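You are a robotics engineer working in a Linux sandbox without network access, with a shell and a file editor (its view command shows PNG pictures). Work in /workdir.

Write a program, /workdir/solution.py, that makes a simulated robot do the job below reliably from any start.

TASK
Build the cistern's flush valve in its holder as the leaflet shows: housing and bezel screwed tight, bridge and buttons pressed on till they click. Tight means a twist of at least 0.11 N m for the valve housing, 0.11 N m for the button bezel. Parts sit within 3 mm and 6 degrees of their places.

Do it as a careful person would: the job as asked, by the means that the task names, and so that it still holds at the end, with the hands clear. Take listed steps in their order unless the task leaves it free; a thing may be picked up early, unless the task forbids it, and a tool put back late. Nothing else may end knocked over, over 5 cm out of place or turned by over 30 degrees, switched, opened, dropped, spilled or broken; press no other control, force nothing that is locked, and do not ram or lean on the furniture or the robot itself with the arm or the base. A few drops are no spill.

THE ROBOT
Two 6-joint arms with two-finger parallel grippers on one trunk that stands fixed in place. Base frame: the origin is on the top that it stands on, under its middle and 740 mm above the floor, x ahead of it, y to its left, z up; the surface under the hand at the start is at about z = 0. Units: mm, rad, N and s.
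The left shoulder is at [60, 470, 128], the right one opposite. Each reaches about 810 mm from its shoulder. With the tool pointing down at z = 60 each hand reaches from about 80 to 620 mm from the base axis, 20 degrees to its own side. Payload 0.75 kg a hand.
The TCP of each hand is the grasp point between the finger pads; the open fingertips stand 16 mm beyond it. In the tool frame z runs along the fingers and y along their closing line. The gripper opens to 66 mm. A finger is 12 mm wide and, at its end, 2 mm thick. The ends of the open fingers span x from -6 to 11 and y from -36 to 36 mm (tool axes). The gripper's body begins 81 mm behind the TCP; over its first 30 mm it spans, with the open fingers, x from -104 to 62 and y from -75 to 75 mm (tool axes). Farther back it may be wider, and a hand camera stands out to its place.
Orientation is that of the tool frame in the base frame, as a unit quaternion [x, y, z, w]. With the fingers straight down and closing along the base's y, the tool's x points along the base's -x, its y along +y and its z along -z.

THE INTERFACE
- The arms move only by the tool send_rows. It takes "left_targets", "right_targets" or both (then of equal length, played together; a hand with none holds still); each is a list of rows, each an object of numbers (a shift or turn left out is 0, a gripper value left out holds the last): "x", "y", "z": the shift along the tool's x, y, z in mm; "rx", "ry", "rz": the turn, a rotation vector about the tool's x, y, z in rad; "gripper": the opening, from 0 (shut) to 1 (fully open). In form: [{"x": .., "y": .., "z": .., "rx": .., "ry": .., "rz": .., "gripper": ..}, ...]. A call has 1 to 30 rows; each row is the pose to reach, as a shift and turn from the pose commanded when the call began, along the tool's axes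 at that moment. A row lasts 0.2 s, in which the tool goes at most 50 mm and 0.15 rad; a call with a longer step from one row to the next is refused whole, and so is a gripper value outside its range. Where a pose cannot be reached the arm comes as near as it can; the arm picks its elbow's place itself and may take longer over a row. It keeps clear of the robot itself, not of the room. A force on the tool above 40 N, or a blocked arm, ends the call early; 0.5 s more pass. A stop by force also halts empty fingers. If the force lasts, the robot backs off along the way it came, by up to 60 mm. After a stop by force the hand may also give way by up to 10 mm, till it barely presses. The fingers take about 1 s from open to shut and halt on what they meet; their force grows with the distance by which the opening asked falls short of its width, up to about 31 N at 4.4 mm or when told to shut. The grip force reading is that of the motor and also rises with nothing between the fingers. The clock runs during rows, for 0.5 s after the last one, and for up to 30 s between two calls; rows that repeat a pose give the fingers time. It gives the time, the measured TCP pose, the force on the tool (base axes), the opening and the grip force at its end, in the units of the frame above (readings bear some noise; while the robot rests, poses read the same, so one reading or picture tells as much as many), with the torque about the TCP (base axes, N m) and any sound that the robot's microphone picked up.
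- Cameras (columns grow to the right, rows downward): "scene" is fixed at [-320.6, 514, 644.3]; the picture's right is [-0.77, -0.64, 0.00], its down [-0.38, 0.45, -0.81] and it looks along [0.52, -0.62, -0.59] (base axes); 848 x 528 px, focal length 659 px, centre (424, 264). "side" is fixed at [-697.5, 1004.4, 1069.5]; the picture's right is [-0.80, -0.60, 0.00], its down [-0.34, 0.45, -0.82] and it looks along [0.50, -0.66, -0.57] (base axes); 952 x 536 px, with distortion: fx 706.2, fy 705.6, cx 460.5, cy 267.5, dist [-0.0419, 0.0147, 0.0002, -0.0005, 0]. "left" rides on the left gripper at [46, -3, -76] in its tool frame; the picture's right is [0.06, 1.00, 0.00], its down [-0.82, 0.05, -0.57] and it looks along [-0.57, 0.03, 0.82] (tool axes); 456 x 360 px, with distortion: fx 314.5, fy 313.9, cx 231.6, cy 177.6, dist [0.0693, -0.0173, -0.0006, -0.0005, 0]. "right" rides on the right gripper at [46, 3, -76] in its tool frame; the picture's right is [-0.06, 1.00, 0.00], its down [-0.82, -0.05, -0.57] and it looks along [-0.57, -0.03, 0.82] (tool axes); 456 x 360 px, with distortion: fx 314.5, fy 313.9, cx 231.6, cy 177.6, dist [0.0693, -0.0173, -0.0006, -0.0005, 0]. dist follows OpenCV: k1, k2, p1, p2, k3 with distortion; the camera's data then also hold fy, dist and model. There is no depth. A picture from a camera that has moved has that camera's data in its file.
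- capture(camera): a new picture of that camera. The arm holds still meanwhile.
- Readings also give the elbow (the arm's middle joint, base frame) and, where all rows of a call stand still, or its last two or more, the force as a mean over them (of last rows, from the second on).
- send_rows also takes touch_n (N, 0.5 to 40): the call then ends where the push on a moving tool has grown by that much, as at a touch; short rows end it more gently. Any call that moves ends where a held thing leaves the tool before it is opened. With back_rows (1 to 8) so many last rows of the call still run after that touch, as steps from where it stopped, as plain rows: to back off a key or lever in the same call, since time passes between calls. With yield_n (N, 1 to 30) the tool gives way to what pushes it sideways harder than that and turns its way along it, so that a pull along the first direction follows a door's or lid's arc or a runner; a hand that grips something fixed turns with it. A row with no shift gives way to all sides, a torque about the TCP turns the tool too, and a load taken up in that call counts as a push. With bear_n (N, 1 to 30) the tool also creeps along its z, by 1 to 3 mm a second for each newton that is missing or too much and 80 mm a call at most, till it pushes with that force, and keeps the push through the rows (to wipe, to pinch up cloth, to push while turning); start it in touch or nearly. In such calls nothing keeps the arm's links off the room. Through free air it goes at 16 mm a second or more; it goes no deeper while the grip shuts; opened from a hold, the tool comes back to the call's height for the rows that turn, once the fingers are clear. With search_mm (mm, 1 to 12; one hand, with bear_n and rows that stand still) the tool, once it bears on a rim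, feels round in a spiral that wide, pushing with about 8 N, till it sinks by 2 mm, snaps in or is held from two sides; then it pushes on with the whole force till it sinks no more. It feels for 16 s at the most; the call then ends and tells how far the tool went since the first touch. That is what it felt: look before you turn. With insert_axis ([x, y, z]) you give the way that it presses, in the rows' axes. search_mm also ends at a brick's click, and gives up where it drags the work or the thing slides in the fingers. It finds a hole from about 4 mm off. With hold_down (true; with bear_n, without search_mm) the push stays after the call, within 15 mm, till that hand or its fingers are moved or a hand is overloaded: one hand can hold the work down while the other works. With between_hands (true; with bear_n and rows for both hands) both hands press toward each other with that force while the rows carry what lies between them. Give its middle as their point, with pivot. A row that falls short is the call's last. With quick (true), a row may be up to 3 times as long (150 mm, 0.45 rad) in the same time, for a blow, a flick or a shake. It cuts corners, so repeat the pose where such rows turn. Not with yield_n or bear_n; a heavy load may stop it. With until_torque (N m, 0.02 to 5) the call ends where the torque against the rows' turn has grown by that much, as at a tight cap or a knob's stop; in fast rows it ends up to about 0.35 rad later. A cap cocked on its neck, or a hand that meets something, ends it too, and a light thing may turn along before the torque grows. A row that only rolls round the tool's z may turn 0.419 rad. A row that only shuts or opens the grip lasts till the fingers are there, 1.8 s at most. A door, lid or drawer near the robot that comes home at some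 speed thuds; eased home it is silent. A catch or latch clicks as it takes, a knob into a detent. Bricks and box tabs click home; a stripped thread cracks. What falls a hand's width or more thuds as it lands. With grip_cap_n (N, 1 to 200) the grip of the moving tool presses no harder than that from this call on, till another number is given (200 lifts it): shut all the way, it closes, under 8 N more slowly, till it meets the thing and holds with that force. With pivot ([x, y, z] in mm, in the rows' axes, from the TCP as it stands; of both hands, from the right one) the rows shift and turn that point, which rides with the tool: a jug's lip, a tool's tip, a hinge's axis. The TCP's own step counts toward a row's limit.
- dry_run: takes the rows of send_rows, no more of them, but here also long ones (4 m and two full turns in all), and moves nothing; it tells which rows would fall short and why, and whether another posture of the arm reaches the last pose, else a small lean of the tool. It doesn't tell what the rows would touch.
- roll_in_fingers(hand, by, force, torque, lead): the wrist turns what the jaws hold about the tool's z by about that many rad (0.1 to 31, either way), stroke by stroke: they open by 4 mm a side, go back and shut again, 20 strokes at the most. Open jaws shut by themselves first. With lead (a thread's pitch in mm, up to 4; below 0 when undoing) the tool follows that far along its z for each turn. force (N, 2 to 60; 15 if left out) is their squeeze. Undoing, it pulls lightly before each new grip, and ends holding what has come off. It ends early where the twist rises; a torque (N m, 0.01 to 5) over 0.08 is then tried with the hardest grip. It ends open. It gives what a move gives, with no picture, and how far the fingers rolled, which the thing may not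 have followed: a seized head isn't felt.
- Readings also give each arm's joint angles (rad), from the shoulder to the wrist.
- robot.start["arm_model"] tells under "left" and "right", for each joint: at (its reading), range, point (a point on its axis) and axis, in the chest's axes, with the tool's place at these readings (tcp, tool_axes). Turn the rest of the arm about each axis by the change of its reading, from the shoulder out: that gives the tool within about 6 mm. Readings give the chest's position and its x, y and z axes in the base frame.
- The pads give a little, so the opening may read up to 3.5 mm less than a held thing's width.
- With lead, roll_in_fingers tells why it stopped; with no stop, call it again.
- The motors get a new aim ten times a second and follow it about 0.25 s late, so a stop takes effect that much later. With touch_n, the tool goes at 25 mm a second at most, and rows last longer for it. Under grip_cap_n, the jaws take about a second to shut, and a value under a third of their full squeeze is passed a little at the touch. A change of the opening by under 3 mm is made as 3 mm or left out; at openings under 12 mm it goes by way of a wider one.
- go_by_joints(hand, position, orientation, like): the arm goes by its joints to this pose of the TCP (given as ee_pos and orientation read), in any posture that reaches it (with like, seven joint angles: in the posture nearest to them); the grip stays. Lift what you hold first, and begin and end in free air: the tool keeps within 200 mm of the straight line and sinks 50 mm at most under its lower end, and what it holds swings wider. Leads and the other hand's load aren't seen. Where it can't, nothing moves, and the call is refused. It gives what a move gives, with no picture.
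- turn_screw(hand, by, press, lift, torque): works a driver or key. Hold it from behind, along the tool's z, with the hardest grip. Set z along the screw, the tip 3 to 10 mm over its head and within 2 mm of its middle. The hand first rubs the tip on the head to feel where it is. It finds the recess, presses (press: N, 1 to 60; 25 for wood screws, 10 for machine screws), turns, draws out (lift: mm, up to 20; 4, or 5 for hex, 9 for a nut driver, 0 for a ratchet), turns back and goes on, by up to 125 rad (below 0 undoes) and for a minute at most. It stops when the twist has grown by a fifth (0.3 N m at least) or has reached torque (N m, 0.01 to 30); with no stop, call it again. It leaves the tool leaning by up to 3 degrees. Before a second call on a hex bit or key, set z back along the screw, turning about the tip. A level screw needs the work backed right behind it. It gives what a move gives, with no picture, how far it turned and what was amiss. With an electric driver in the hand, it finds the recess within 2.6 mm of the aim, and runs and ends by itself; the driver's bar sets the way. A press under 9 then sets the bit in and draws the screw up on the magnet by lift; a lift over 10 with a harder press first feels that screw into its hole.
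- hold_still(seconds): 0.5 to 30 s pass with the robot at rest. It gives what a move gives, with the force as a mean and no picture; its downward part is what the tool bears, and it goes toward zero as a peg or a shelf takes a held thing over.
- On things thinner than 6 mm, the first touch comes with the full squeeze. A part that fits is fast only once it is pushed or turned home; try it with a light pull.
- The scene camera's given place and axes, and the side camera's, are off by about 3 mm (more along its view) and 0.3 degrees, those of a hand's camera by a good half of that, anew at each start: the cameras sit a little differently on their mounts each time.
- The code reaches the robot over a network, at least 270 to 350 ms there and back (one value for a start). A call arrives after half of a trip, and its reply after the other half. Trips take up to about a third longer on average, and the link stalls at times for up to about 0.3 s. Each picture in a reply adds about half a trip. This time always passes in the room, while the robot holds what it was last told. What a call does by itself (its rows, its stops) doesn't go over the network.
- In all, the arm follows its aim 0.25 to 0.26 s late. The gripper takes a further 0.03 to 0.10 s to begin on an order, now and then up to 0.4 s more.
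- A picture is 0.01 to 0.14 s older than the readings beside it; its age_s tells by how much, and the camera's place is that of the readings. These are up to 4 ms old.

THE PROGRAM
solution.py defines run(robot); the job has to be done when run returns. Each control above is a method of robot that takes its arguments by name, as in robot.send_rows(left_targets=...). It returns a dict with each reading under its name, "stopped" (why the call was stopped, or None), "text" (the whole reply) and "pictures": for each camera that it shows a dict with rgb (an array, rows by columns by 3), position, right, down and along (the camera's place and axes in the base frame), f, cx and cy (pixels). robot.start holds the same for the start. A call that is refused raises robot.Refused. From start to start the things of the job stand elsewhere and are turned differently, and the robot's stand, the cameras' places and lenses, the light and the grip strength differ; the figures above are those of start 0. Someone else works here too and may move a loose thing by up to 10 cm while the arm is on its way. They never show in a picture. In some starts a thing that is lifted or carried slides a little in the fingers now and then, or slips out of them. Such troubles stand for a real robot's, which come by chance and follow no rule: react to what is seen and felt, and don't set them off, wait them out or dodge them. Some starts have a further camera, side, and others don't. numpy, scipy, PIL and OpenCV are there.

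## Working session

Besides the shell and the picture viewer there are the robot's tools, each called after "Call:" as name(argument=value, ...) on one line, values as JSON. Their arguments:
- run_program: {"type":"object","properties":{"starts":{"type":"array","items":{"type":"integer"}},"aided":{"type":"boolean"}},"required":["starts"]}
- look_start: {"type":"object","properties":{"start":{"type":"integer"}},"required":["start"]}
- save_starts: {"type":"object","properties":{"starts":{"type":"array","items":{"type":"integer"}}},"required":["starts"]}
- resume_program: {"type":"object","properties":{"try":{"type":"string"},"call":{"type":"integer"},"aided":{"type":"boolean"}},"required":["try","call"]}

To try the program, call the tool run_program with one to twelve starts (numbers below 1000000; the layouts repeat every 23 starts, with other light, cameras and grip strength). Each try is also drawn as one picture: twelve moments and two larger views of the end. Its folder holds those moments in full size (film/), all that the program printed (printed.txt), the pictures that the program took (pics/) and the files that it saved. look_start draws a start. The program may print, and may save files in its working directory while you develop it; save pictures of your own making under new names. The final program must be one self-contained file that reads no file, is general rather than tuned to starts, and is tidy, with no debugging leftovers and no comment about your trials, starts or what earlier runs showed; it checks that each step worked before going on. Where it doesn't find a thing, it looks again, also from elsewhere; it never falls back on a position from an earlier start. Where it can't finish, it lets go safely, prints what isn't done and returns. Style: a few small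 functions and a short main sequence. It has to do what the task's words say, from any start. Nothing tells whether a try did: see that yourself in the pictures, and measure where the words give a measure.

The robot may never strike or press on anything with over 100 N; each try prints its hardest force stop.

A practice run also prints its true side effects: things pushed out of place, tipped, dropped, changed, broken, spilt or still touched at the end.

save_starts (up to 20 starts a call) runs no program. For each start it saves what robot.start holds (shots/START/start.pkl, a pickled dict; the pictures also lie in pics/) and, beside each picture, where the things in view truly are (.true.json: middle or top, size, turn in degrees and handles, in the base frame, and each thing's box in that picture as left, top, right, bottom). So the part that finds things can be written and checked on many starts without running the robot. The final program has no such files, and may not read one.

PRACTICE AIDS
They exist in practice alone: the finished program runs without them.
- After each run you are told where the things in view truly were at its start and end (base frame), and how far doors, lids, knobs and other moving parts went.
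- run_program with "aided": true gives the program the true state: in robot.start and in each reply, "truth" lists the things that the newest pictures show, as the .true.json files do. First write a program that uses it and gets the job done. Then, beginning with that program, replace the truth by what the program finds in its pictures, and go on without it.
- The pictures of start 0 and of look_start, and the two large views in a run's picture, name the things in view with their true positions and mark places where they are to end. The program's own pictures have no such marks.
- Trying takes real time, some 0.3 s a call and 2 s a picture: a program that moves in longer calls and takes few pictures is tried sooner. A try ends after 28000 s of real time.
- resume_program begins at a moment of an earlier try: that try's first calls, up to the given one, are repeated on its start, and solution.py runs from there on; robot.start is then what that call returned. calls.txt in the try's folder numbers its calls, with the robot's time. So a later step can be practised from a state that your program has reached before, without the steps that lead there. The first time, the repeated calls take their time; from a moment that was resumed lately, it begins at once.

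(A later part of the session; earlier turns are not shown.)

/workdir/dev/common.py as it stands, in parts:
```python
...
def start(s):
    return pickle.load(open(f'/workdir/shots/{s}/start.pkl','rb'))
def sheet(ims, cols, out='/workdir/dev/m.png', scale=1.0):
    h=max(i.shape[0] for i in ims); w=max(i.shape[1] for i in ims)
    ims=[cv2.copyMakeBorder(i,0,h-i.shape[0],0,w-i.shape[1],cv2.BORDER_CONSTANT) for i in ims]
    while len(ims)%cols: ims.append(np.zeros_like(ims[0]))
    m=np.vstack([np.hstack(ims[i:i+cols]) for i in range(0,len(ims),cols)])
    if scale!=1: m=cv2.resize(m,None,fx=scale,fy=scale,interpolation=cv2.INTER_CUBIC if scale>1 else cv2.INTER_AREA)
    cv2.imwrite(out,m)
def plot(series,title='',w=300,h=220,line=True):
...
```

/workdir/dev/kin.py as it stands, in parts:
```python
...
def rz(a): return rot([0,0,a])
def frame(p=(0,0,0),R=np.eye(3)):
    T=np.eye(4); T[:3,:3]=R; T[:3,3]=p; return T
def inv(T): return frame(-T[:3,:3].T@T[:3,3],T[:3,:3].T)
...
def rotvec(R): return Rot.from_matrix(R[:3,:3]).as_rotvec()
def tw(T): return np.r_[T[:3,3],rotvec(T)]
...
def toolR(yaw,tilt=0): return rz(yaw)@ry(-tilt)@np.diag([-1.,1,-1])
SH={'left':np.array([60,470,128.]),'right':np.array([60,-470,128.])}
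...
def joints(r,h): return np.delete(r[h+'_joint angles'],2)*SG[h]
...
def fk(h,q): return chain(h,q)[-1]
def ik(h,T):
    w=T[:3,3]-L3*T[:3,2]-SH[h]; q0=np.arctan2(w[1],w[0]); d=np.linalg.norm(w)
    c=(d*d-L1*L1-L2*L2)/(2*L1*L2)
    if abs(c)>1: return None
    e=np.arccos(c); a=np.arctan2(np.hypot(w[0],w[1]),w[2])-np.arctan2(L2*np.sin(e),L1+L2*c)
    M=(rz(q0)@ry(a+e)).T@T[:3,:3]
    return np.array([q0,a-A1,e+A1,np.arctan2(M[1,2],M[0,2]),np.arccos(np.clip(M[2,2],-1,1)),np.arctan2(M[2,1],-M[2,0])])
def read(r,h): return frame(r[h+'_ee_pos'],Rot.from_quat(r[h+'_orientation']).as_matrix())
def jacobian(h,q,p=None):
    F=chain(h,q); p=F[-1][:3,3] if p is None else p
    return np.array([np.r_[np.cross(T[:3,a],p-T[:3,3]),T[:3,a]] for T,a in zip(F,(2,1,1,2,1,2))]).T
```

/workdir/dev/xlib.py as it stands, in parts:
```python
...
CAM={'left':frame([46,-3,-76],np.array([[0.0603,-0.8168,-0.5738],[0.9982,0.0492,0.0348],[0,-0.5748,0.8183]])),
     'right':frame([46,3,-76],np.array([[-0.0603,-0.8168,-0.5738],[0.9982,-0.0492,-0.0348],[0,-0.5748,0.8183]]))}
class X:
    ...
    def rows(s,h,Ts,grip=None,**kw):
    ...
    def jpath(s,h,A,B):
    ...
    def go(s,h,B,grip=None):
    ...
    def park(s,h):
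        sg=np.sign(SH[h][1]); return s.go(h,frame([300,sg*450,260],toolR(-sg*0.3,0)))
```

Call:
run_program(starts=[0], aided=true)

```text
start 0: the program ran to its end; ended at 256 s after 172 calls; force stops 1, the hardest at 48 N; side effects: none; picture: runs/006_start0/film.png
truly, at the start (base frame, mm): rubber seal middle [89.0, 183.0, 9.0], turned -86.0 degrees; valve piston middle [-16.0, 140.0, 44.0], turned -103.0 degrees; overflow tube middle [170.0, -242.0, 63.0], turned -90.0 degrees; float middle [198.0, 109.0, 18.0], turned -89.0 degrees; stop collar middle [167.0, 282.0, 7.0], turned -62.0 degrees; push rod middle [170.0, -152.0, 30.0], turned -90.0 degrees; push rod middle [170.0, -192.0, 30.0], turned -90.0 degrees; valve housing middle [76.0, 263.0, 55.0], turned -92.0 degrees; valve bridge middle [71.0, -193.0, 17.0], turned -82.0 degrees; button bezel middle [244.0, -350.0, 22.0], turned -86.0 degrees; large flush button middle [-43.0, -236.0, 11.0], turned -56.0 degrees; small flush button middle [162.0, -386.0, 11.0], turned -129.0 degrees; leaflet middle [452.0, 127.0, 133.0], turned -74.0 degrees; valve outlet middle [130.0, -6.0, 81.0], turned -90.0 degrees
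truly, at the end (base frame, mm): rubber seal middle [89.0, 183.0, 9.0], turned -86.0 degrees; valve piston middle [-16.0, 140.0, 44.0], turned -103.0 degrees; overflow tube middle [170.0, -242.0, 63.0], turned -90.0 degrees; float middle [198.0, 109.0, 18.0], turned -89.0 degrees; stop collar middle [167.0, 282.0, 7.0], turned -62.0 degrees; push rod middle [170.0, -152.0, 30.0], turned -90.0 degrees; push rod middle [170.0, -192.0, 30.0], turned -90.0 degrees; valve housing middle [76.0, 263.0, 55.0], turned -92.0 degrees; valve bridge middle [71.0, -193.0, 17.0], turned -82.0 degrees; button bezel middle [244.0, -350.0, 22.0], turned -86.0 degrees; large flush button middle [-43.0, -236.0, 11.0], turned -56.0 degrees; small flush button middle [162.0, -386.0, 11.0], turned -129.0 degrees; valve outlet middle [129.0, -5.0, 81.0], turned -91.0 degrees; leaflet middle [452.0, 127.0, 133.0], turned -74.0 degrees
```

```bash
cd /workdir/dev; awk 'NR<=3 || NR%2==1 || NR>33' ../runs/006_start0/log.txt | cut -c1-420; python3 - <<'EOF'
from common import *
from kin import *
rec=pickle.load(open(f'../runs/006_start0/rec.pkl','rb')); ims=[]
for tag,k in (('y1',1),('y3',1),('r1',5),('r3',5),('z1',2)):
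    R=[r for r in rec if r[0]==tag]; v=[tw(inv(R[0][1])@r[1])[k]*(57.3 if k>2 else 1) for r in R]
    ims.append(plot([(range(len(v)),v)],tag))
sheet(ims,5)
EOF
```

```text
OFF [ -2.25   1.34 -12.7    0.    -0.02   0.  ] None []
above 164.0 [173.8, -31.9, 82.7] [-77.12  34.09  67.61  -0.17  77.41   0.52] [0.2, -0.7, 4.1] [0.22, -0.07, -0.01] [ 0.01 -1.78 -1.05  0.12  0.2   0.01] {} None
down 165.4 [173.7, -31.2, 76.1] [-77.12  34.32  68.58  -0.17  76.32   0.52] [0.8, -3.6, 3.5] [0.29, -0.05, -0.02] [-0.03 -0.97 -1.    0.11  0.27  0.02] {'left_mean force': [0.18, -2.21, 4.07], 'right_mean force': [7.41, 1.2, 3.11]} None
down 168.3 [173.7, -31.4, 68.2] [-77.12  34.72  69.39  -0.17  74.89   0.52] [0.9, -1.6, 4.1] [0.32, -0.05, -0.02] [ 0.25 -1.55 -1.02  0.12  0.3   0.02] {'left_mean force': [0.25, -1.55, 4.31], 'right_mean force': [7.47, 1.0, 2.75]} None
down 171.2 [173.8, -31.6, 58.0] [-77.12  35.18  70.47  -0.17  73.22   0.52] [0.4, -1.7, 4.8] [0.28, -0.04, -0.03] [-0.02 -1.96 -1.26  0.11  0.26  0.03] {'left_mean force': [0.62, -1.38, 4.46], 'right_mean force': [7.32, 0.86, 2.66]} None
down 174.0 [173.9, -32.0, 47.5] [-77.12  35.98  71.22  -0.17  71.79   0.52] [1.2, -0.8, 4.4] [0.29, -0.03, -0.03] [ 0.48 -1.85 -1.08  0.1   0.28  0.03] {'left_mean force': [0.54, -1.6, 4.47], 'right_mean force': [7.08, 1.17, 3.27]} None
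down 176.9 [173.9, -32.6, 43.0] [-77.12  36.33  71.39  -0.17  71.1    0.52] [1.3, -4.2, 16.4] [0.52, 0.05, -0.01] [ 0.16 -7.36 -4.57  0.07  0.52  0.01] {'left_mean force': [1.41, -4.4, 15.44], 'right_mean force': [7.31, 0.98, 2.78]} None
down 179.7 [173.9, -32.5, 43.0] [-77.12  36.1   71.91  -0.17  70.59   0.52] [-1.2, 8.9, 25.3] [0.51, 0.01, 0.0] [  0.41 -13.43  -5.89   0.1    0.5    0.  ] {'left_mean force': [-1.45, 7.87, 25.27], 'right_mean force': [7.43, 1.15, 2.95]} None
down 182.4 [172.4, -32.6, 43.4] [-77.29  35.7   72.48  -0.29  69.9    0.29] [-2.3, 5.1, -0.4] [-0.29, 0.03, 0.06] [-0.51 -0.7   0.35 -0.11 -0.28 -0.06] {'left_mean force': [-2.27, 12.16, 37.8], 'right_mean force': [6.96, 1.12, 2.7], 'stops so far': '1, the hardest at 48 N', 'stopped in row 3 (left hand)': 'the force on the tool passed its limit at 48 N (the readings are from after the stop); the commanded pose is now
down 185.3 [172.6, -34.2, 43.2] [-77.29  35.7   72.48  -0.29  69.5    0.29] [-1.8, 5.8, 9.4] [0.26, 0.1, 0.02] [-0.23 -5.2  -1.84 -0.04  0.28 -0.02] {'left_mean force': [-1.2, 5.93, 9.09], 'right_mean force': [1.27, 0.01, 1.82], 'stops so far': '1, the hardest at 48 N'} None
up 188.1 [172.6, -34.2, 43.2] [-77.29  35.7   72.48  -0.29  69.5    0.29] [-0.3, -2.8, 13.5] [0.53, 0.02, 0.04] [-0.42 -6.03 -3.57  0.08  0.52 -0.04] {'left_mean force': [0.09, -2.47, 13.79], 'right_mean force': [0.98, 0.04, 1.78], 'stops so far': '1, the hardest at 48 N'} None
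up 191.0 [172.4, -32.4, 43.4] [-77.18  35.7   72.48  -0.29  70.02   0.29] [-1.1, 5.1, -2.5] [-0.19, 0.03, 0.04] [ 0.07  0.49  1.02 -0.08 -0.18 -0.04] {'left_mean force': [-1.38, 5.96, -0.87], 'right_mean force': [1.06, 0.73, 1.74], 'stops so far': '1, the hardest at 48 N'} None
up 193.8 [172.4, -30.6, 46.6] [-77.29  35.7   71.79  -0.29  71.39   0.29] [-1.0, 5.5, -3.4] [-0.29, -0.02, 0.02] [ 0.14  0.78  1.19 -0.05 -0.29 -0.02] {'left_mean force': [-1.61, 4.52, -4.48], 'right_mean force': [0.95, 0.25, 1.75], 'stops so far': '1, the hardest at 48 N'} None
up 196.7 [171.7, -29.0, 50.4] [-77.29  35.7   71.1   -0.29  72.99   0.29] [-0.2, -2.1, -6.3] [-0.27, 0.0, 0.04] [-0.3   3.2   1.37 -0.07 -0.26 -0.04] {'left_mean force': [0.68, -1.78, -6.83], 'right_mean force': [0.99, -0.13, 1.74], 'stops so far': '1, the hardest at 48 N'} None
up 199.5 [171.5, -28.8, 60.0] [-77.29  35.12  70.3   -0.29  74.43   0.29] [0.6, -2.7, -6.4] [-0.3, 0.04, 0.02] [ 0.02  3.35  1.35 -0.11 -0.28 -0.02] {'left_mean force': [0.03, -2.53, -6.93], 'right_mean force': [1.24, 0.17, 1.59], 'stops so far': '1, the hardest at 48 N'} None
up 202.4 [172.0, -28.8, 70.6] [-77.18  34.61  69.1   -0.29  76.09   0.29] [0.6, -2.6, -6.4] [-0.29, 0.01, 0.02] [ 0.03  3.37  1.39 -0.08 -0.28 -0.02] {'left_mean force': [0.64, -2.51, -6.73], 'right_mean force': [1.04, 0.26, 1.82], 'stops so far': '1, the hardest at 48 N'} None
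up 205.2 [172.2, -29.4, 81.5] [-77.18  33.98  67.78  -0.29  77.92   0.29] [-0.4, -1.9, -6.7] [-0.31, 0.02, 0.03] [-0.38  3.4   1.56 -0.09 -0.3  -0.03] {'left_mean force': [0.44, -2.22, -6.35], 'right_mean force': [0.58, 0.34, 1.59], 'stops so far': '1, the hardest at 48 N'} None
up 208.1 [171.9, -29.1, 90.9] [-77.18  33.58  66.81  -0.29  79.41   0.29] [-0.1, -2.9, -5.4] [-0.26, 0.02, 0.04] [-0.34  2.96  1.19 -0.08 -0.25 -0.04] {'left_mean force': [0.35, -2.5, -6.39], 'right_mean force': [1.14, 0.04, 1.92], 'stops so far': '1, the hardest at 48 N'} None
up 209.5 [171.9, -28.4, 95.8] [-77.18  33.17  66.58  -0.29  79.93   0.29] [0.2, -1.3, -6.7] [-0.29, 0.02, 0.06] [ 0.01  3.36  1.64 -0.09 -0.28 -0.06] {'left_mean force': [0.6, -2.49, -6.48], 'right_mean force': [0.8, 0.25, 1.52], 'stops so far': '1, the hardest at 48 N'} None
touch 210.9 [172.0, -30.6, 95.3] [-77.18  33.17  66.69  -0.4   79.18   0.29] [2.4, -10.2, 3.0] [0.27, -0.05, 0.02] [ 0.07  0.47 -1.17  0.1   0.25 -0.02] {'stops so far': '1, the hardest at 48 N', 'stopped in row 3 (left hand)': "the force on the tool changed by as much as was asked; the commanded pose now lies on the row's line, as far along as the tool got"} stopped in row 3 (left hand): the force on the tool change
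still 212.3 [172.6, -30.9, 91.6] [-77.18  33.17  67.38  -0.29  78.09   0.29] [3.0, -13.9, 1.8] [0.28, 0.07, 0.0] [-0.08  1.69 -1.03 -0.01  0.29 -0.  ] {'left_mean force': [2.95, -12.71, 1.39], 'right_mean force': [1.13, 0.08, 1.63], 'stops so far': '1, the hardest at 48 N'} None
bear 215.1 [173.4, -33.7, 60.6] [-77.18  34.49  71.28  -0.29  71.79   0.29] [0.5, 0.8, 3.3] [0.25, 0.09, 0.03] [ 0.37 -1.5  -0.63 -0.04  0.26 -0.03] {'left_mean force': [0.81, -5.0, 3.17], 'right_mean force': [0.9, 0.32, 1.91], 'stops so far': '1, the hardest at 48 N'} None
still 216.5 [173.4, -33.7, 60.1] [-77.18  34.49  71.28  -0.29  71.79   0.29] [0.1, 0.1, 3.3] [0.29, 0.05, 0.05] [ 0.11 -1.39 -0.65  0.    0.29 -0.05] {'left_mean force': [-0.37, 1.22, 3.48], 'right_mean force': [0.7, 0.15, 1.61], 'stops so far': '1, the hardest at 48 N'} None
bear25 221.4 [173.9, -35.1, 43.4] [-77.18  35.52  72.99  -0.29  68.53   0.29] [-2.3, 9.6, 26.0] [0.64, 0.16, 0.03] [ -0.03 -13.66  -5.8   -0.02   0.66  -0.03] {'left_mean force': [-1.46, 6.39, 22.94], 'right_mean force': [1.01, 0.23, 1.74], 'stops so far': '1, the hardest at 48 N'} None
still 222.8 [173.9, -35.1, 43.4] [-77.18  35.52  72.99  -0.29  68.53   0.29] [-2.9, 10.2, 25.6] [0.76, 0.13, -0.01] [ -0.3  -13.43  -5.51   0.04   0.77   0.01] {'left_mean force': [-1.95, 8.6, 26.53], 'right_mean force': [1.05, 0.12, 1.77], 'stops so far': '1, the hardest at 48 N'} None
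up 224.2 [173.8, -35.1, 43.4] [-77.18  35.52  72.99  -0.29  68.53   0.29] [-1.0, 3.5, 14.8] [0.48, 0.02, -0.01] [-0.11 -7.45 -3.39  0.09  0.47  0.01] {'left_mean force': [-1.03, 3.31, 15.41], 'right_mean force': [1.05, 0.41, 1.53], 'stops so far': '1, the hardest at 48 N'} None
up 225.6 [173.0, -33.1, 43.5] [-77.18  35.52  72.88  -0.29  69.21   0.29] [-3.8, 11.9, 0.4] [-0.3, -0.06, 0.0] [-0.54 -1.94  0.76 -0.01 -0.31  0.  ] {'left_mean force': [-2.58, 11.02, 0.46], 'right_mean force': [0.6, 0.22, 1.8], 'stops so far': '1, the hardest at 48 N'} None
up 227.0 [172.7, -30.7, 46.2] [-77.18  35.52  72.42  -0.29  70.7    0.29] [-2.4, 8.5, -3.7] [-0.27, -0.07, -0.01] [-0.24  0.56  1.59  0.01 -0.28  0.01] {'left_mean force': [-1.89, 8.45, -2.23], 'right_mean force': [0.85, 0.45, 1.84], 'stops so far': '1, the hardest at 48 N'} None
up 228.5 [172.1, -28.7, 48.7] [-77.18  35.52  71.79  -0.29  72.08   0.29] [0.1, -0.1, -5.3] [-0.24, -0.04, -0.02] [ 0.02  2.47  1.26 -0.01 -0.24  0.02] {'left_mean force': [-0.21, 1.57, -5.62], 'right_mean force': [0.82, 0.37, 1.36], 'stops so far': '1, the hardest at 48 N'} None
up 229.9 [172.3, -29.3, 57.0] [-77.18  35.18  70.59  -0.29  73.68   0.29] [1.4, -4.6, -6.4] [-0.2, -0.05, 0.04] [ 0.22  3.67  1.25 -0.01 -0.21 -0.04] {'left_mean force': [0.56, -2.56, -6.55], 'right_mean force': [1.04, 0.05, 1.84], 'stops so far': '1, the hardest at 48 N'} None
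up 231.3 [172.3, -29.6, 65.6] [-77.18  34.78  69.61  -0.29  75.17   0.29] [0.7, -2.2, -6.4] [-0.25, -0.06, -0.01] [ 0.09  3.33  1.43  0.01 -0.26  0.01] {'left_mean force': [0.22, -2.36, -6.21], 'right_mean force': [0.95, 0.65, 1.49], 'stops so far': '1, the hardest at 48 N'} None
up 232.8 [172.0, -28.7, 75.5] [-77.18  34.09  68.93  -0.29  76.6    0.29] [0.2, -2.0, -7.2] [-0.27, -0.05, 0.05] [-0.08  3.69  1.69 -0.02 -0.27 -0.05] {'left_mean force': [0.29, -2.43, -6.26], 'right_mean force': [1.01, 0.35, 1.8], 'stops so far': '1, the hardest at 48 N'} None
up 234.2 [172.0, -28.3, 85.7] [-77.18  33.58  67.9   -0.29  78.21   0.29] [0.2, -2.3, -6.8] [-0.29, -0.04, 0.03] [-0.13  3.53  1.57 -0.03 -0.29 -0.03] {'left_mean force': [0.09, -2.57, -6.42], 'right_mean force': [1.04, -0.15, 1.48], 'stops so far': '1, the hardest at 48 N'} None
search 255.4 [176.8, -28.7, 43.5] [-76.38  34.32  75.11  -1.2   67.49   1.6 ] [-8.4, 14.1, 13.3] [-0.1, 0.2, 0.05] [-2.38 -8.51 -2.25 -0.22 -0.05 -0.06] {'left_mean force': [-1.74, -2.71, 9.77], 'right_mean force': [0.91, 0.24, 1.65], 'the left tool went since the first touch': [3.0, 6.2, 0.1], 'stops so far': '1, the hardest at 48 N'} None
```

View /workdir/dev/m.png

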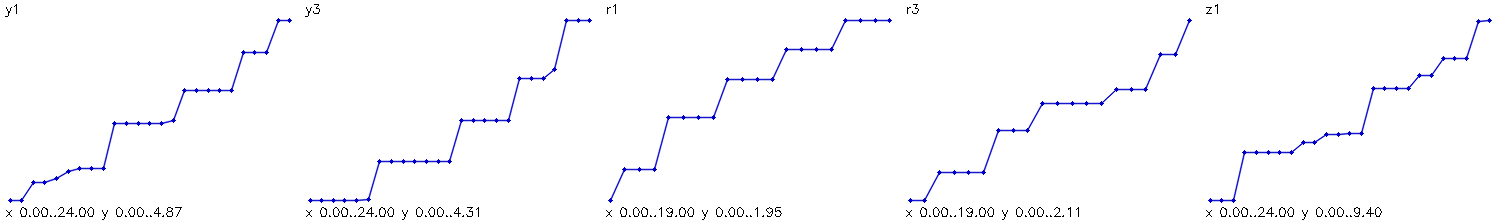

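```bash
cd /workdir; grep -o "the commanded pose is now[^']*" runs/006_start0/log.txt | head -1; cat > solution.py <<'EOF'
import sys; sys.path.insert(0,'/workdir/dev')
from xlib import *
def run(robot):
    sys.stdout=open('log.txt','w',buffering=1)
    x=X(robot); rec=[]; raw=[]
    for h in SH:
        T=x.cmd[h].copy(); T[:3,3]+=[-40,np.sign(SH[h][1])*40,10]
        x.rows(h,x.jpath(h,x.cmd[h],T)); x.park(h)
    B=np.radians([.10,.6,.35,.15,.25,.15])
    def meas(r,h):
        T=read(r,h); q=joints(r,h); W=np.r_[[1/.12]*3,[1/.001]*3]
        F=fk(h,q); e=np.r_[T[:3,3]-F[:3,3],rotvec(T[:3,:3]@F[:3,:3].T)]*W; J=jacobian(h,q)*W[:,None]
        return q+np.linalg.solve(J.T@J+np.eye(6)/.0006**2,J.T@e)
    for h in SH:
        sg=np.sign(SH[h][1]); x.go(h,frame([150,0,260],toolR(-sg*1.4,0.1)))
        q=meas(x.r,h); qc=ik(h,x.cmd[h]); s=np.clip(qc-q,-B,B); rng=np.random.default_rng(0)
        for trial in range(15):
            var=trial%3
            G=frame([210,0,195]+rng.uniform(-1,1,3)*[20,30,50],toolR(-sg*1.4+rng.uniform(-.3,.3),rng.uniform(0,.2)))
            E=[]
            for it in range(8):
                if it>=5: G[2,3]-=6
                d=ik(h,G)-q; dc=d.copy()
                if var: dc+=(B*np.sign(d)-s)*np.clip(np.abs(d)/np.radians(.12),0,1)**2
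                n=int(np.abs(dc).max()/.04)+1
                Ts=[fk(h,qc+dc*(i+1)/n) for i in range(n)]
                if var==2: Ts+=[Ts[-1]@frame(R=rz(.02)),Ts[-1]]
                r=robot.send_rows(**{h+'_targets':[dict(zip(('x','y','z','rx','ry','rz'),map(float,tw(inv(fk(h,qc))@T)))) for T in Ts]})
                q1=meas(r,h); qc=qc+dc; s=np.where(np.abs(q1-q)>np.radians(.15),B*np.sign(q1-q),np.clip(s+dc-(q1-q),-B,B)); q=q1
                raw.append((h,var,qc,q)); F=fk(h,q); A=rz(q[0])
                E.append(np.r_[(F[:3,3]-G[:3,3])@A,np.degrees(rotvec(F[:3,:3]@G[:3,:3].T))@A])
            rec.append((h,var,np.array(E)))
        x.cmd[h]=fk(h,qc); x.r=r; x.park(h)
    pickle.dump((rec,raw),open('rec.pkl','wb'))
EOF
```

```text
the commanded pose is now the measured one
```

Call:
run_program(starts=[0,11], aided=true)

```text
start 0: the program ran to its end; ended at 358 s after 248 calls; force stops 0; side effects: none; picture: runs/007_start0/film.png
truly, at the start (base frame, mm): rubber seal middle [89.0, 183.0, 9.0], turned -86.0 degrees; valve piston middle [-16.0, 140.0, 44.0], turned -103.0 degrees; overflow tube middle [170.0, -242.0, 63.0], turned -90.0 degrees; float middle [198.0, 109.0, 18.0], turned -89.0 degrees; stop collar middle [167.0, 282.0, 7.0], turned -62.0 degrees; push rod middle [170.0, -152.0, 30.0], turned -90.0 degrees; push rod middle [170.0, -192.0, 30.0], turned -90.0 degrees; valve housing middle [76.0, 263.0, 55.0], turned -92.0 degrees; valve bridge middle [71.0, -193.0, 17.0], turned -82.0 degrees; button bezel middle [244.0, -350.0, 22.0], turned -86.0 degrees; large flush button middle [-43.0, -236.0, 11.0], turned -56.0 degrees; small flush button middle [162.0, -386.0, 11.0], turned -129.0 degrees; leaflet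 middle [452.0, 127.0, 133.0], turned -74.0 degrees; valve outlet middle [130.0, -6.0, 81.0], turned -90.0 degrees
truly, at the end (base frame, mm): rubber seal middle [89.0, 183.0, 9.0], turned -86.0 degrees; valve piston middle [-16.0, 140.0, 44.0], turned -103.0 degrees; overflow tube middle [170.0, -242.0, 63.0], turned -90.0 degrees; float middle [198.0, 109.0, 18.0], turned -89.0 degrees; stop collar middle [167.0, 282.0, 7.0], turned -62.0 degrees; push rod middle [170.0, -152.0, 30.0], turned -90.0 degrees; push rod middle [170.0, -192.0, 30.0], turned -90.0 degrees; valve housing middle [76.0, 263.0, 55.0], turned -92.0 degrees; valve bridge middle [71.0, -193.0, 17.0], turned -82.0 degrees; button bezel middle [244.0, -350.0, 22.0], turned -86.0 degrees; large flush button middle [-43.0, -236.0, 11.0], turned -56.0 degrees; small flush button middle [162.0, -386.0, 11.0], turned -129.0 degrees; leaflet middle [452.0, 127.0, 133.0], turned -74.0 degrees

start 11: the program ran to its end; ended at 365 s after 248 calls; force stops 0; side effects: none; picture: runs/007_start11/film.png
truly, at the start (base frame, mm): rubber seal middle [157.0, 136.0, 9.0], turned -61.0 degrees; valve piston middle [-26.0, 127.0, 44.0], turned -90.0 degrees; overflow tube middle [170.0, -242.0, 63.0], turned -90.0 degrees; float middle [262.0, 220.0, 18.0], turned -65.0 degrees; stop collar middle [185.0, 223.0, 7.0], turned -129.0 degrees; push rod middle [170.0, -152.0, 30.0], turned -90.0 degrees; push rod middle [170.0, -192.0, 30.0], turned -90.0 degrees; valve housing middle [31.0, 264.0, 55.0], turned -101.0 degrees; valve bridge middle [34.0, -163.0, 17.0], turned -65.0 degrees; button bezel middle [278.0, -307.0, 22.0], turned -125.0 degrees; large flush button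 middle [20.0, -297.0, 11.0], turned -61.0 degrees; small flush button middle [91.0, -326.0, 11.0], turned -92.0 degrees; leaflet middle [473.0, 112.0, 133.0], turned -93.0 degrees; valve outlet middle [130.0, -5.0, 81.0], turned -90.0 degrees
truly, at the end (base frame, mm): rubber seal middle [157.0, 136.0, 9.0], turned -61.0 degrees; valve piston middle [-26.0, 127.0, 44.0], turned -90.0 degrees; overflow tube middle [170.0, -242.0, 63.0], turned -90.0 degrees; float middle [262.0, 220.0, 18.0], turned -65.0 degrees; stop collar middle [185.0, 223.0, 7.0], turned -129.0 degrees; push rod middle [170.0, -152.0, 30.0], turned -90.0 degrees; push rod middle [170.0, -192.0, 30.0], turned -90.0 degrees; valve housing middle [31.0, 264.0, 55.0], turned -101.0 degrees; valve bridge middle [34.0, -163.0, 17.0], turned -65.0 degrees; button bezel middle [278.0, -307.0, 22.0], turned -125.0 degrees; large flush button middle [20.0, -297.0, 11.0], turned -61.0 degrees; small flush button middle [91.0, -326.0, 11.0], turned -92.0 degrees; leaflet middle [473.0, 112.0, 133.0], turned -93.0 degrees
```

```bash
cd /workdir/dev; python3 - <<'EOF'
from common import *
np.set_printoptions(precision=2,suppress=True,linewidth=200)
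R=[pickle.load(open(f,'rb')) for f in glob.glob('../runs/007_*/rec.pkl')]
rec=sum([r[0] for r in R],[])
print(np.hstack([np.sqrt(np.mean([r[2]**2 for r in rec if r[1]==v],0)) for v in range(3)]))
for _,raw in R:
  for h in ('left','right'):
    A=[r for r in raw if r[0]==h]; v=np.array([r[1] for r in A])[1:]; qc=np.degrees([r[2] for r in A]); q=np.degrees([r[3] for r in A]); dq=np.diff(q,axis=0); e=(qc-q)[1:]
    for sel in (v<2,v==2):
        print(h,' | '.join('%5.2f(%.2f) %5.2f(%.2f)'%(e[sel&(dq[:,j]>.2),j].mean(),e[sel&(dq[:,j]>.2),j].std(),e[sel&(dq[:,j]<-.2),j].mean(),e[sel&(dq[:,j]<-.2),j].std()) for j in range(6)))
EOF
```

```text
[[2.13 1.35 5.97 0.17 0.7  0.47 1.14 1.43 1.87 0.2  0.37 0.24 1.43 1.18 2.21 0.2  0.37 0.43]
 [0.68 0.65 2.48 0.09 0.31 0.23 1.09 0.68 2.01 0.12 0.2  0.18 1.27 0.93 2.12 0.21 0.4  0.32]
 [0.75 0.5  2.22 0.14 0.29 0.19 0.91 0.87 2.15 0.15 0.3  0.2  1.21 0.87 2.62 0.2  0.29 0.39]
 [0.88 0.65 1.83 0.14 0.25 0.19 1.04 0.63 2.49 0.13 0.31 0.17 1.23 0.76 2.16 0.15 0.36 0.41]
 [0.96 0.77 1.79 0.12 0.26 0.22 0.88 0.88 2.29 0.16 0.29 0.24 1.25 0.83 2.63 0.21 0.38 0.33]
 [1.09 0.65 4.01 0.11 0.43 0.18 0.97 0.72 2.15 0.17 0.27 0.23 0.93 0.95 2.41 0.24 0.26 0.39]
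 [0.54 0.6  3.01 0.14 0.37 0.14 0.52 0.76 1.09 0.12 0.16 0.15 0.38 0.91 0.84 0.2  0.17 0.42]
 [0.55 0.56 2.32 0.12 0.3  0.19 0.38 0.74 1.25 0.16 0.14 0.19 0.49 0.83 1.06 0.19 0.19 0.38]]
left  0.19(0.08) -0.08(0.08) |  0.60(0.18) -1.12(0.25) |  0.19(0.35) -0.70(0.28) | -0.21(0.13) -0.32(0.09) |  0.37(0.17) -0.10(0.25) |  0.34(0.18) -0.01(0.22)
left  0.25(0.03) -0.04(0.03) |  0.43(0.09) -0.95(0.20) |  0.00(0.21) -0.50(0.19) | -0.23(0.10) -0.32(0.09) |  0.21(0.15)  0.08(0.17) | -0.19(0.10) -0.14(0.12)
right -0.04(0.09) -0.31(0.07) |  0.16(0.20) -1.53(0.21) |  0.34(0.28) -0.28(0.41) |  0.72(0.13)  0.46(0.09) | -0.17(0.31) -0.33(0.23) |  0.05(0.21) -0.27(0.15)
right -0.00(0.01) -0.25(0.01) | -0.22(0.21) -1.50(0.26) |  0.36(0.28)  0.15(0.36) |  0.59(0.09)  0.52(0.06) | -0.25(0.29) -0.35(0.21) | -0.36(0.17) -0.32(0.13)
left  0.16(0.06) -0.13(0.07) |  0.50(0.23) -1.10(0.17) |  0.38(0.28) -0.30(0.45) | -0.14(0.12) -0.37(0.14) | -0.14(0.27) -0.35(0.22) |  0.13(0.14) -0.08(0.17)
left  0.19(0.08) -0.01(0.05) |  0.40(0.18) -0.88(0.13) |  0.12(0.18) -0.29(0.32) | -0.17(0.10) -0.28(0.10) | -0.05(0.20) -0.18(0.18) | -0.29(0.15) -0.16(0.16)
right -0.03(0.06) -0.29(0.11) |  0.08(0.26) -1.49(0.13) |  0.49(0.28) -0.19(0.39) |  0.67(0.14)  0.50(0.15) | -0.08(0.23) -0.35(0.22) | -0.07(0.19) -0.28(0.15)
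right -0.05(0.05) -0.18(0.00) | -0.17(0.10) -1.65(0.26) |  0.49(0.34)  0.15(0.50) |  0.60(0.10)  0.51(0.09) | -0.29(0.32) -0.37(0.20) | -0.34(0.18) -0.38(0.16)
```

```bash
cd /workdir/dev; export OMP_NUM_THREADS=1; cat > fing.py <<'EOF'
from common import *
from vis import *
from xlib import CAM
from scipy.optimize import least_squares
np.set_printoptions(precision=2,suppress=True,linewidth=200)
for h in CAM:
    u,_,v=np.linalg.svd(CAM[h][:3,:3]); CAM[h][:3,:3]=u@v
G=[]
for s in (5,0):
    D=pickle.load(open(f'../runs/005_start{s}/data.pkl','rb'))
    for h in SH: G.append((h,[(l['pic'],l['r'][h+'_width']) for l in D['log'] if l['h']==h and l['tag']=='grip' and l['r'][h+'_width']>5]))
for s in range(1,40):
    S=start(s)
    for h in SH: G.append((h,[(S['pictures'][h],S[h+'_width'])]))
def corners(p): return np.array([[p[0],p[1],-50],p[2:5],p[5:8],[p[8],p[9],-30]])
def pts(p,w):
    V=corners(p)+[0,w/2,0]; P=[];T=[]
    for a,b,f in zip(V,V[1:],(np.linspace(.05,.97,25),np.linspace(.2,.8,7),np.linspace(.08,.85,18))):
        P.append(a+f[:,None]*(b-a)); T.append(np.tile((b-a)/np.linalg.norm(b-a),(len(f),1)))
    P,T=np.vstack(P),np.vstack(T); return np.r_[P,P*[1,-1,1]],np.r_[T,T*[1,-1,1]]
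c=G[0][1][0][0]
def back(u,v,k,val):
    d=CAM['left'][:3,:3]@[(455-u-c['cx'])/c['f'],(359-v-c['cy'])/c['f'],1]; o=CAM['left'][:3,3]; return o+d*(val-o[k])/d[k]
print(back(130,218,1,33),back(335,228,1,-33),back(124,247,1,33.5),back(340,260,1,-33.5),back(57,0,1,34),back(430,0,1,-34),back(84,186,2,-35),back(374,198,2,-35))
c0=start(0)['pictures']['scene']
def ray(c,u,v,z): 
    r=c['along']+c['right']*(u-c['cx'])/c['f']+c['down']*(v-c['cy'])/c['f']; return c['position']+r*(z-c['position'][2])/r[2]
print('table corner',ray(c0,430,114,0)); c1=start(0)['pictures']['side']; print(ray(c1,68,397,0),ray(c1,638,243,0),'wall foot',ray(c1,640,377,-740),ray(c1,900,508,-740))
c1=start(0)['pictures']['right']; print(ray(c1,160,247,0))
EOF
python3 fing.py
```

```text
[-4.98 33.   21.92] [  2.47 -33.     6.95] [ 4.73 33.5  24.73] [ 11.61 -33.5    8.39] [-17.39  34.   -45.55] [-10.73 -34.   -50.53] [ 19.46  20.63 -35.  ] [ 18.97 -24.54 -35.  ]
table corner [ 625.9  -641.57    0.  ]
[606.94 648.15   0.  ] [ -89.04 -630.4     0.  ] wall foot [ -73.94 -920.88 -740.  ] [-948.64 -867.74 -740.  ]
[ 646.38 -408.1     0.  ]
```

```bash
cd /workdir && ls -la . dev runs && wc -l dev/*.py && cat dev/common.py dev/kin.py
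```

```text
.:
total 32
drwxr-xr-x  7 agent agent 4096 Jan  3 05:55 .
drwxr-xr-x 22 root  root  4096 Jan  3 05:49 ..
drwxr-xr-x  3 agent agent 4096 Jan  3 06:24 dev
drwxr-xr-x  2 agent agent 4096 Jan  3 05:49 pics
drwxr-xr-x 10 agent agent 4096 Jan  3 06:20 runs
drwxr-xr-x 42 agent agent 4096 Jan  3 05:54 shots
-rw-r--r--  1 agent agent 1889 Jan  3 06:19 solution.py
drwxr-xr-x  3 agent agent 4096 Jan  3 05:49 start0

dev:
total 135452
drwxr-xr-x 3 agent agent      4096 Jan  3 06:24 .
drwxr-xr-x 7 agent agent      4096 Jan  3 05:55 ..
drwxr-xr-x 2 agent agent      4096 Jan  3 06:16 __pycache__
-rw-r--r-- 1 agent agent       740 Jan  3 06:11 an1.py
-rw-r--r-- 1 agent agent      2220 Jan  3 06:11 an2.py
-rw-r--r-- 1 agent agent 136336112 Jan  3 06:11 ba.pkl
-rw-r--r-- 1 agent agent      4281 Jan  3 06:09 ba.py
-rw-r--r-- 1 agent agent      1597 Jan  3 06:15 common.py
-rw-r--r-- 1 agent agent       707 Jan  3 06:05 f1.py
-rw-r--r-- 1 agent agent      1701 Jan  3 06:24 fing.py
-rw-r--r-- 1 agent agent      1994 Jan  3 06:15 kin.py
-rw-r--r-- 1 agent agent     23785 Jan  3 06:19 m.png
-rw-r--r-- 1 agent agent   1935400 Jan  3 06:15 m2.png
-rw-r--r-- 1 agent agent    328549 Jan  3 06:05 masks.pkl
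-rw-r--r-- 1 agent agent      3426 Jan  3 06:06 models.py
-rw-r--r-- 1 agent agent      2885 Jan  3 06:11 par.json
-rw-r--r-- 1 agent agent      6331 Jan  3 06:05 vis.py
-rw-r--r-- 1 agent agent      4425 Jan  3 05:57 xlib.py

runs:
total 40
drwxr-xr-x 10 agent agent 4096 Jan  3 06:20 .
drwxr-xr-x  7 agent agent 4096 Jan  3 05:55 ..
drwxr-xr-x  4 agent agent 4096 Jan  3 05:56 003_start0
drwxr-xr-x  4 agent agent 4096 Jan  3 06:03 004_start0
drwxr-xr-x  4 agent agent 4096 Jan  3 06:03 004_start3
drwxr-xr-x  4 agent agent 4096 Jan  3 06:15 005_start0
drwxr-xr-x  4 agent agent 4096 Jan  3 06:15 005_start5
drwxr-xr-x  4 agent agent 4096 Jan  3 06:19 006_start0
drwxr-xr-x  4 agent agent 4096 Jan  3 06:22 007_start0
drwxr-xr-x  4 agent agent 4096 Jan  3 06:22 007_start11
   16 dev/an1.py
   35 dev/an2.py
   72 dev/ba.py
   28 dev/common.py
   14 dev/f1.py
   29 dev/fing.py
   39 dev/kin.py
   40 dev/models.py
  109 dev/vis.py
   86 dev/xlib.py
  468 total
import json, pickle, glob, os, numpy as np, cv2
def truth(s):
    T={}
    for f in sorted(glob.glob(f'/workdir/shots/{s}/pics/*.true.json')):
        for t in json.load(open(f))['things']:
            n=t['name']
            if n=='push rod':
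                n='rod %d %d'%tuple(t['centre'][:2])
            T[n]=t
    return T
def start(s):
    return pickle.load(open(f'/workdir/shots/{s}/start.pkl','rb'))
def sheet(ims, cols, out='/workdir/dev/m.png', scale=1.0):
    h=max(i.shape[0] for i in ims); w=max(i.shape[1] for i in ims)
    ims=[cv2.copyMakeBorder(i,0,h-i.shape[0],0,w-i.shape[1],cv2.BORDER_CONSTANT) for i in ims]
    while len(ims)%cols: ims.append(np.zeros_like(ims[0]))
    m=np.vstack([np.hstack(ims[i:i+cols]) for i in range(0,len(ims),cols)])
    if scale!=1: m=cv2.resize(m,None,fx=scale,fy=scale,interpolation=cv2.INTER_CUBIC if scale>1 else cv2.INTER_AREA)
    cv2.imwrite(out,m)
def plot(series,title='',w=300,h=220,line=True):
    im=np.full((h,w,3),255,np.uint8); X=np.hstack([s[0] for s in series]); Y=np.hstack([s[1] for s in series])
    x0,x1,y0,y1=X.min(),X.max()+1e-9,Y.min(),Y.max()+1e-9
    for (x,y),col in zip(series,[(200,0,0),(0,0,220),(0,150,0),(0,0,0),(200,0,200),(0,160,200)]*3):
        p=np.c_[10+(np.array(x)-x0)/(x1-x0)*(w-20),h-20-(np.array(y)-y0)/(y1-y0)*(h-40)].astype(np.int32)
        if line: cv2.polylines(im,[p],False,col,1,cv2.LINE_AA)
        for q in p: cv2.circle(im,tuple(map(int,q)),2,col,-1)
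    cv2.putText(im,title,(5,13),0,.42,(0,0,0)); cv2.putText(im,'x %.2f..%.2f y %.2f..%.2f'%(x0,x1,y0,y1),(5,h-4),0,.42,(0,0,0))
    return im
import numpy as np
from scipy.spatial.transform import Rotation as Rot
def rot(v): return Rot.from_rotvec(v).as_matrix()
def rx(a): return rot([a,0,0])
def ry(a): return rot([0,a,0])
def rz(a): return rot([0,0,a])
def frame(p=(0,0,0),R=np.eye(3)):
    T=np.eye(4); T[:3,:3]=R; T[:3,3]=p; return T
def inv(T): return frame(-T[:3,:3].T@T[:3,3],T[:3,:3].T)
def app(T,P): return np.asarray(P)@T[:3,:3].T+T[:3,3]
def rotvec(R): return Rot.from_matrix(R[:3,:3]).as_rotvec()
def tw(T): return np.r_[T[:3,3],rotvec(T)]
def untw(v): return frame(v[:3],rot(v[3:6]))
def toolR(yaw,tilt=0): return rz(yaw)@ry(-tilt)@np.diag([-1.,1,-1])
SH={'left':np.array([60,470,128.]),'right':np.array([60,-470,128.])}
SG={'left':np.array([-1,1,1,-1,1,-1.]),'right':np.ones(6)}
L1,A1,L2,L3=305.85,0.19595,300.,199.7
LO=np.array([-3.054,-1.815,0.035,-3.054,-1.83,-3.054]); HI=np.array([3.054,1.22,3.106,3.054,2.199,3.054])
def joints(r,h): return np.delete(r[h+'_joint angles'],2)*SG[h]
def chain(h,q):
    T=frame(SH[h],rz(q[0])); out=[T]
    T=T@frame(R=ry(q[1])); out.append(T)
    T=T@frame([L1*np.sin(A1),0,L1*np.cos(A1)],ry(q[2])); out.append(T)
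    T=T@frame([0,0,200],rz(q[3])); out.append(T)
    T=T@frame([0,0,L2-200],ry(q[4])); out.append(T)
    T=T@frame([0,0,L3],rz(q[5])); out.append(T)
    return out
def fk(h,q): return chain(h,q)[-1]
def ik(h,T):
    w=T[:3,3]-L3*T[:3,2]-SH[h]; q0=np.arctan2(w[1],w[0]); d=np.linalg.norm(w)
    c=(d*d-L1*L1-L2*L2)/(2*L1*L2)
    if abs(c)>1: return None
    e=np.arccos(c); a=np.arctan2(np.hypot(w[0],w[1]),w[2])-np.arctan2(L2*np.sin(e),L1+L2*c)
    M=(rz(q0)@ry(a+e)).T@T[:3,:3]
    return np.array([q0,a-A1,e+A1,np.arctan2(M[1,2],M[0,2]),np.arccos(np.clip(M[2,2],-1,1)),np.arctan2(M[2,1],-M[2,0])])
def read(r,h): return frame(r[h+'_ee_pos'],Rot.from_quat(r[h+'_orientation']).as_matrix())
def jacobian(h,q,p=None):
    F=chain(h,q); p=F[-1][:3,3] if p is None else p
    return np.array([np.r_[np.cross(T[:3,a],p-T[:3,3]),T[:3,a]] for T,a in zip(F,(2,1,1,2,1,2))]).T
```

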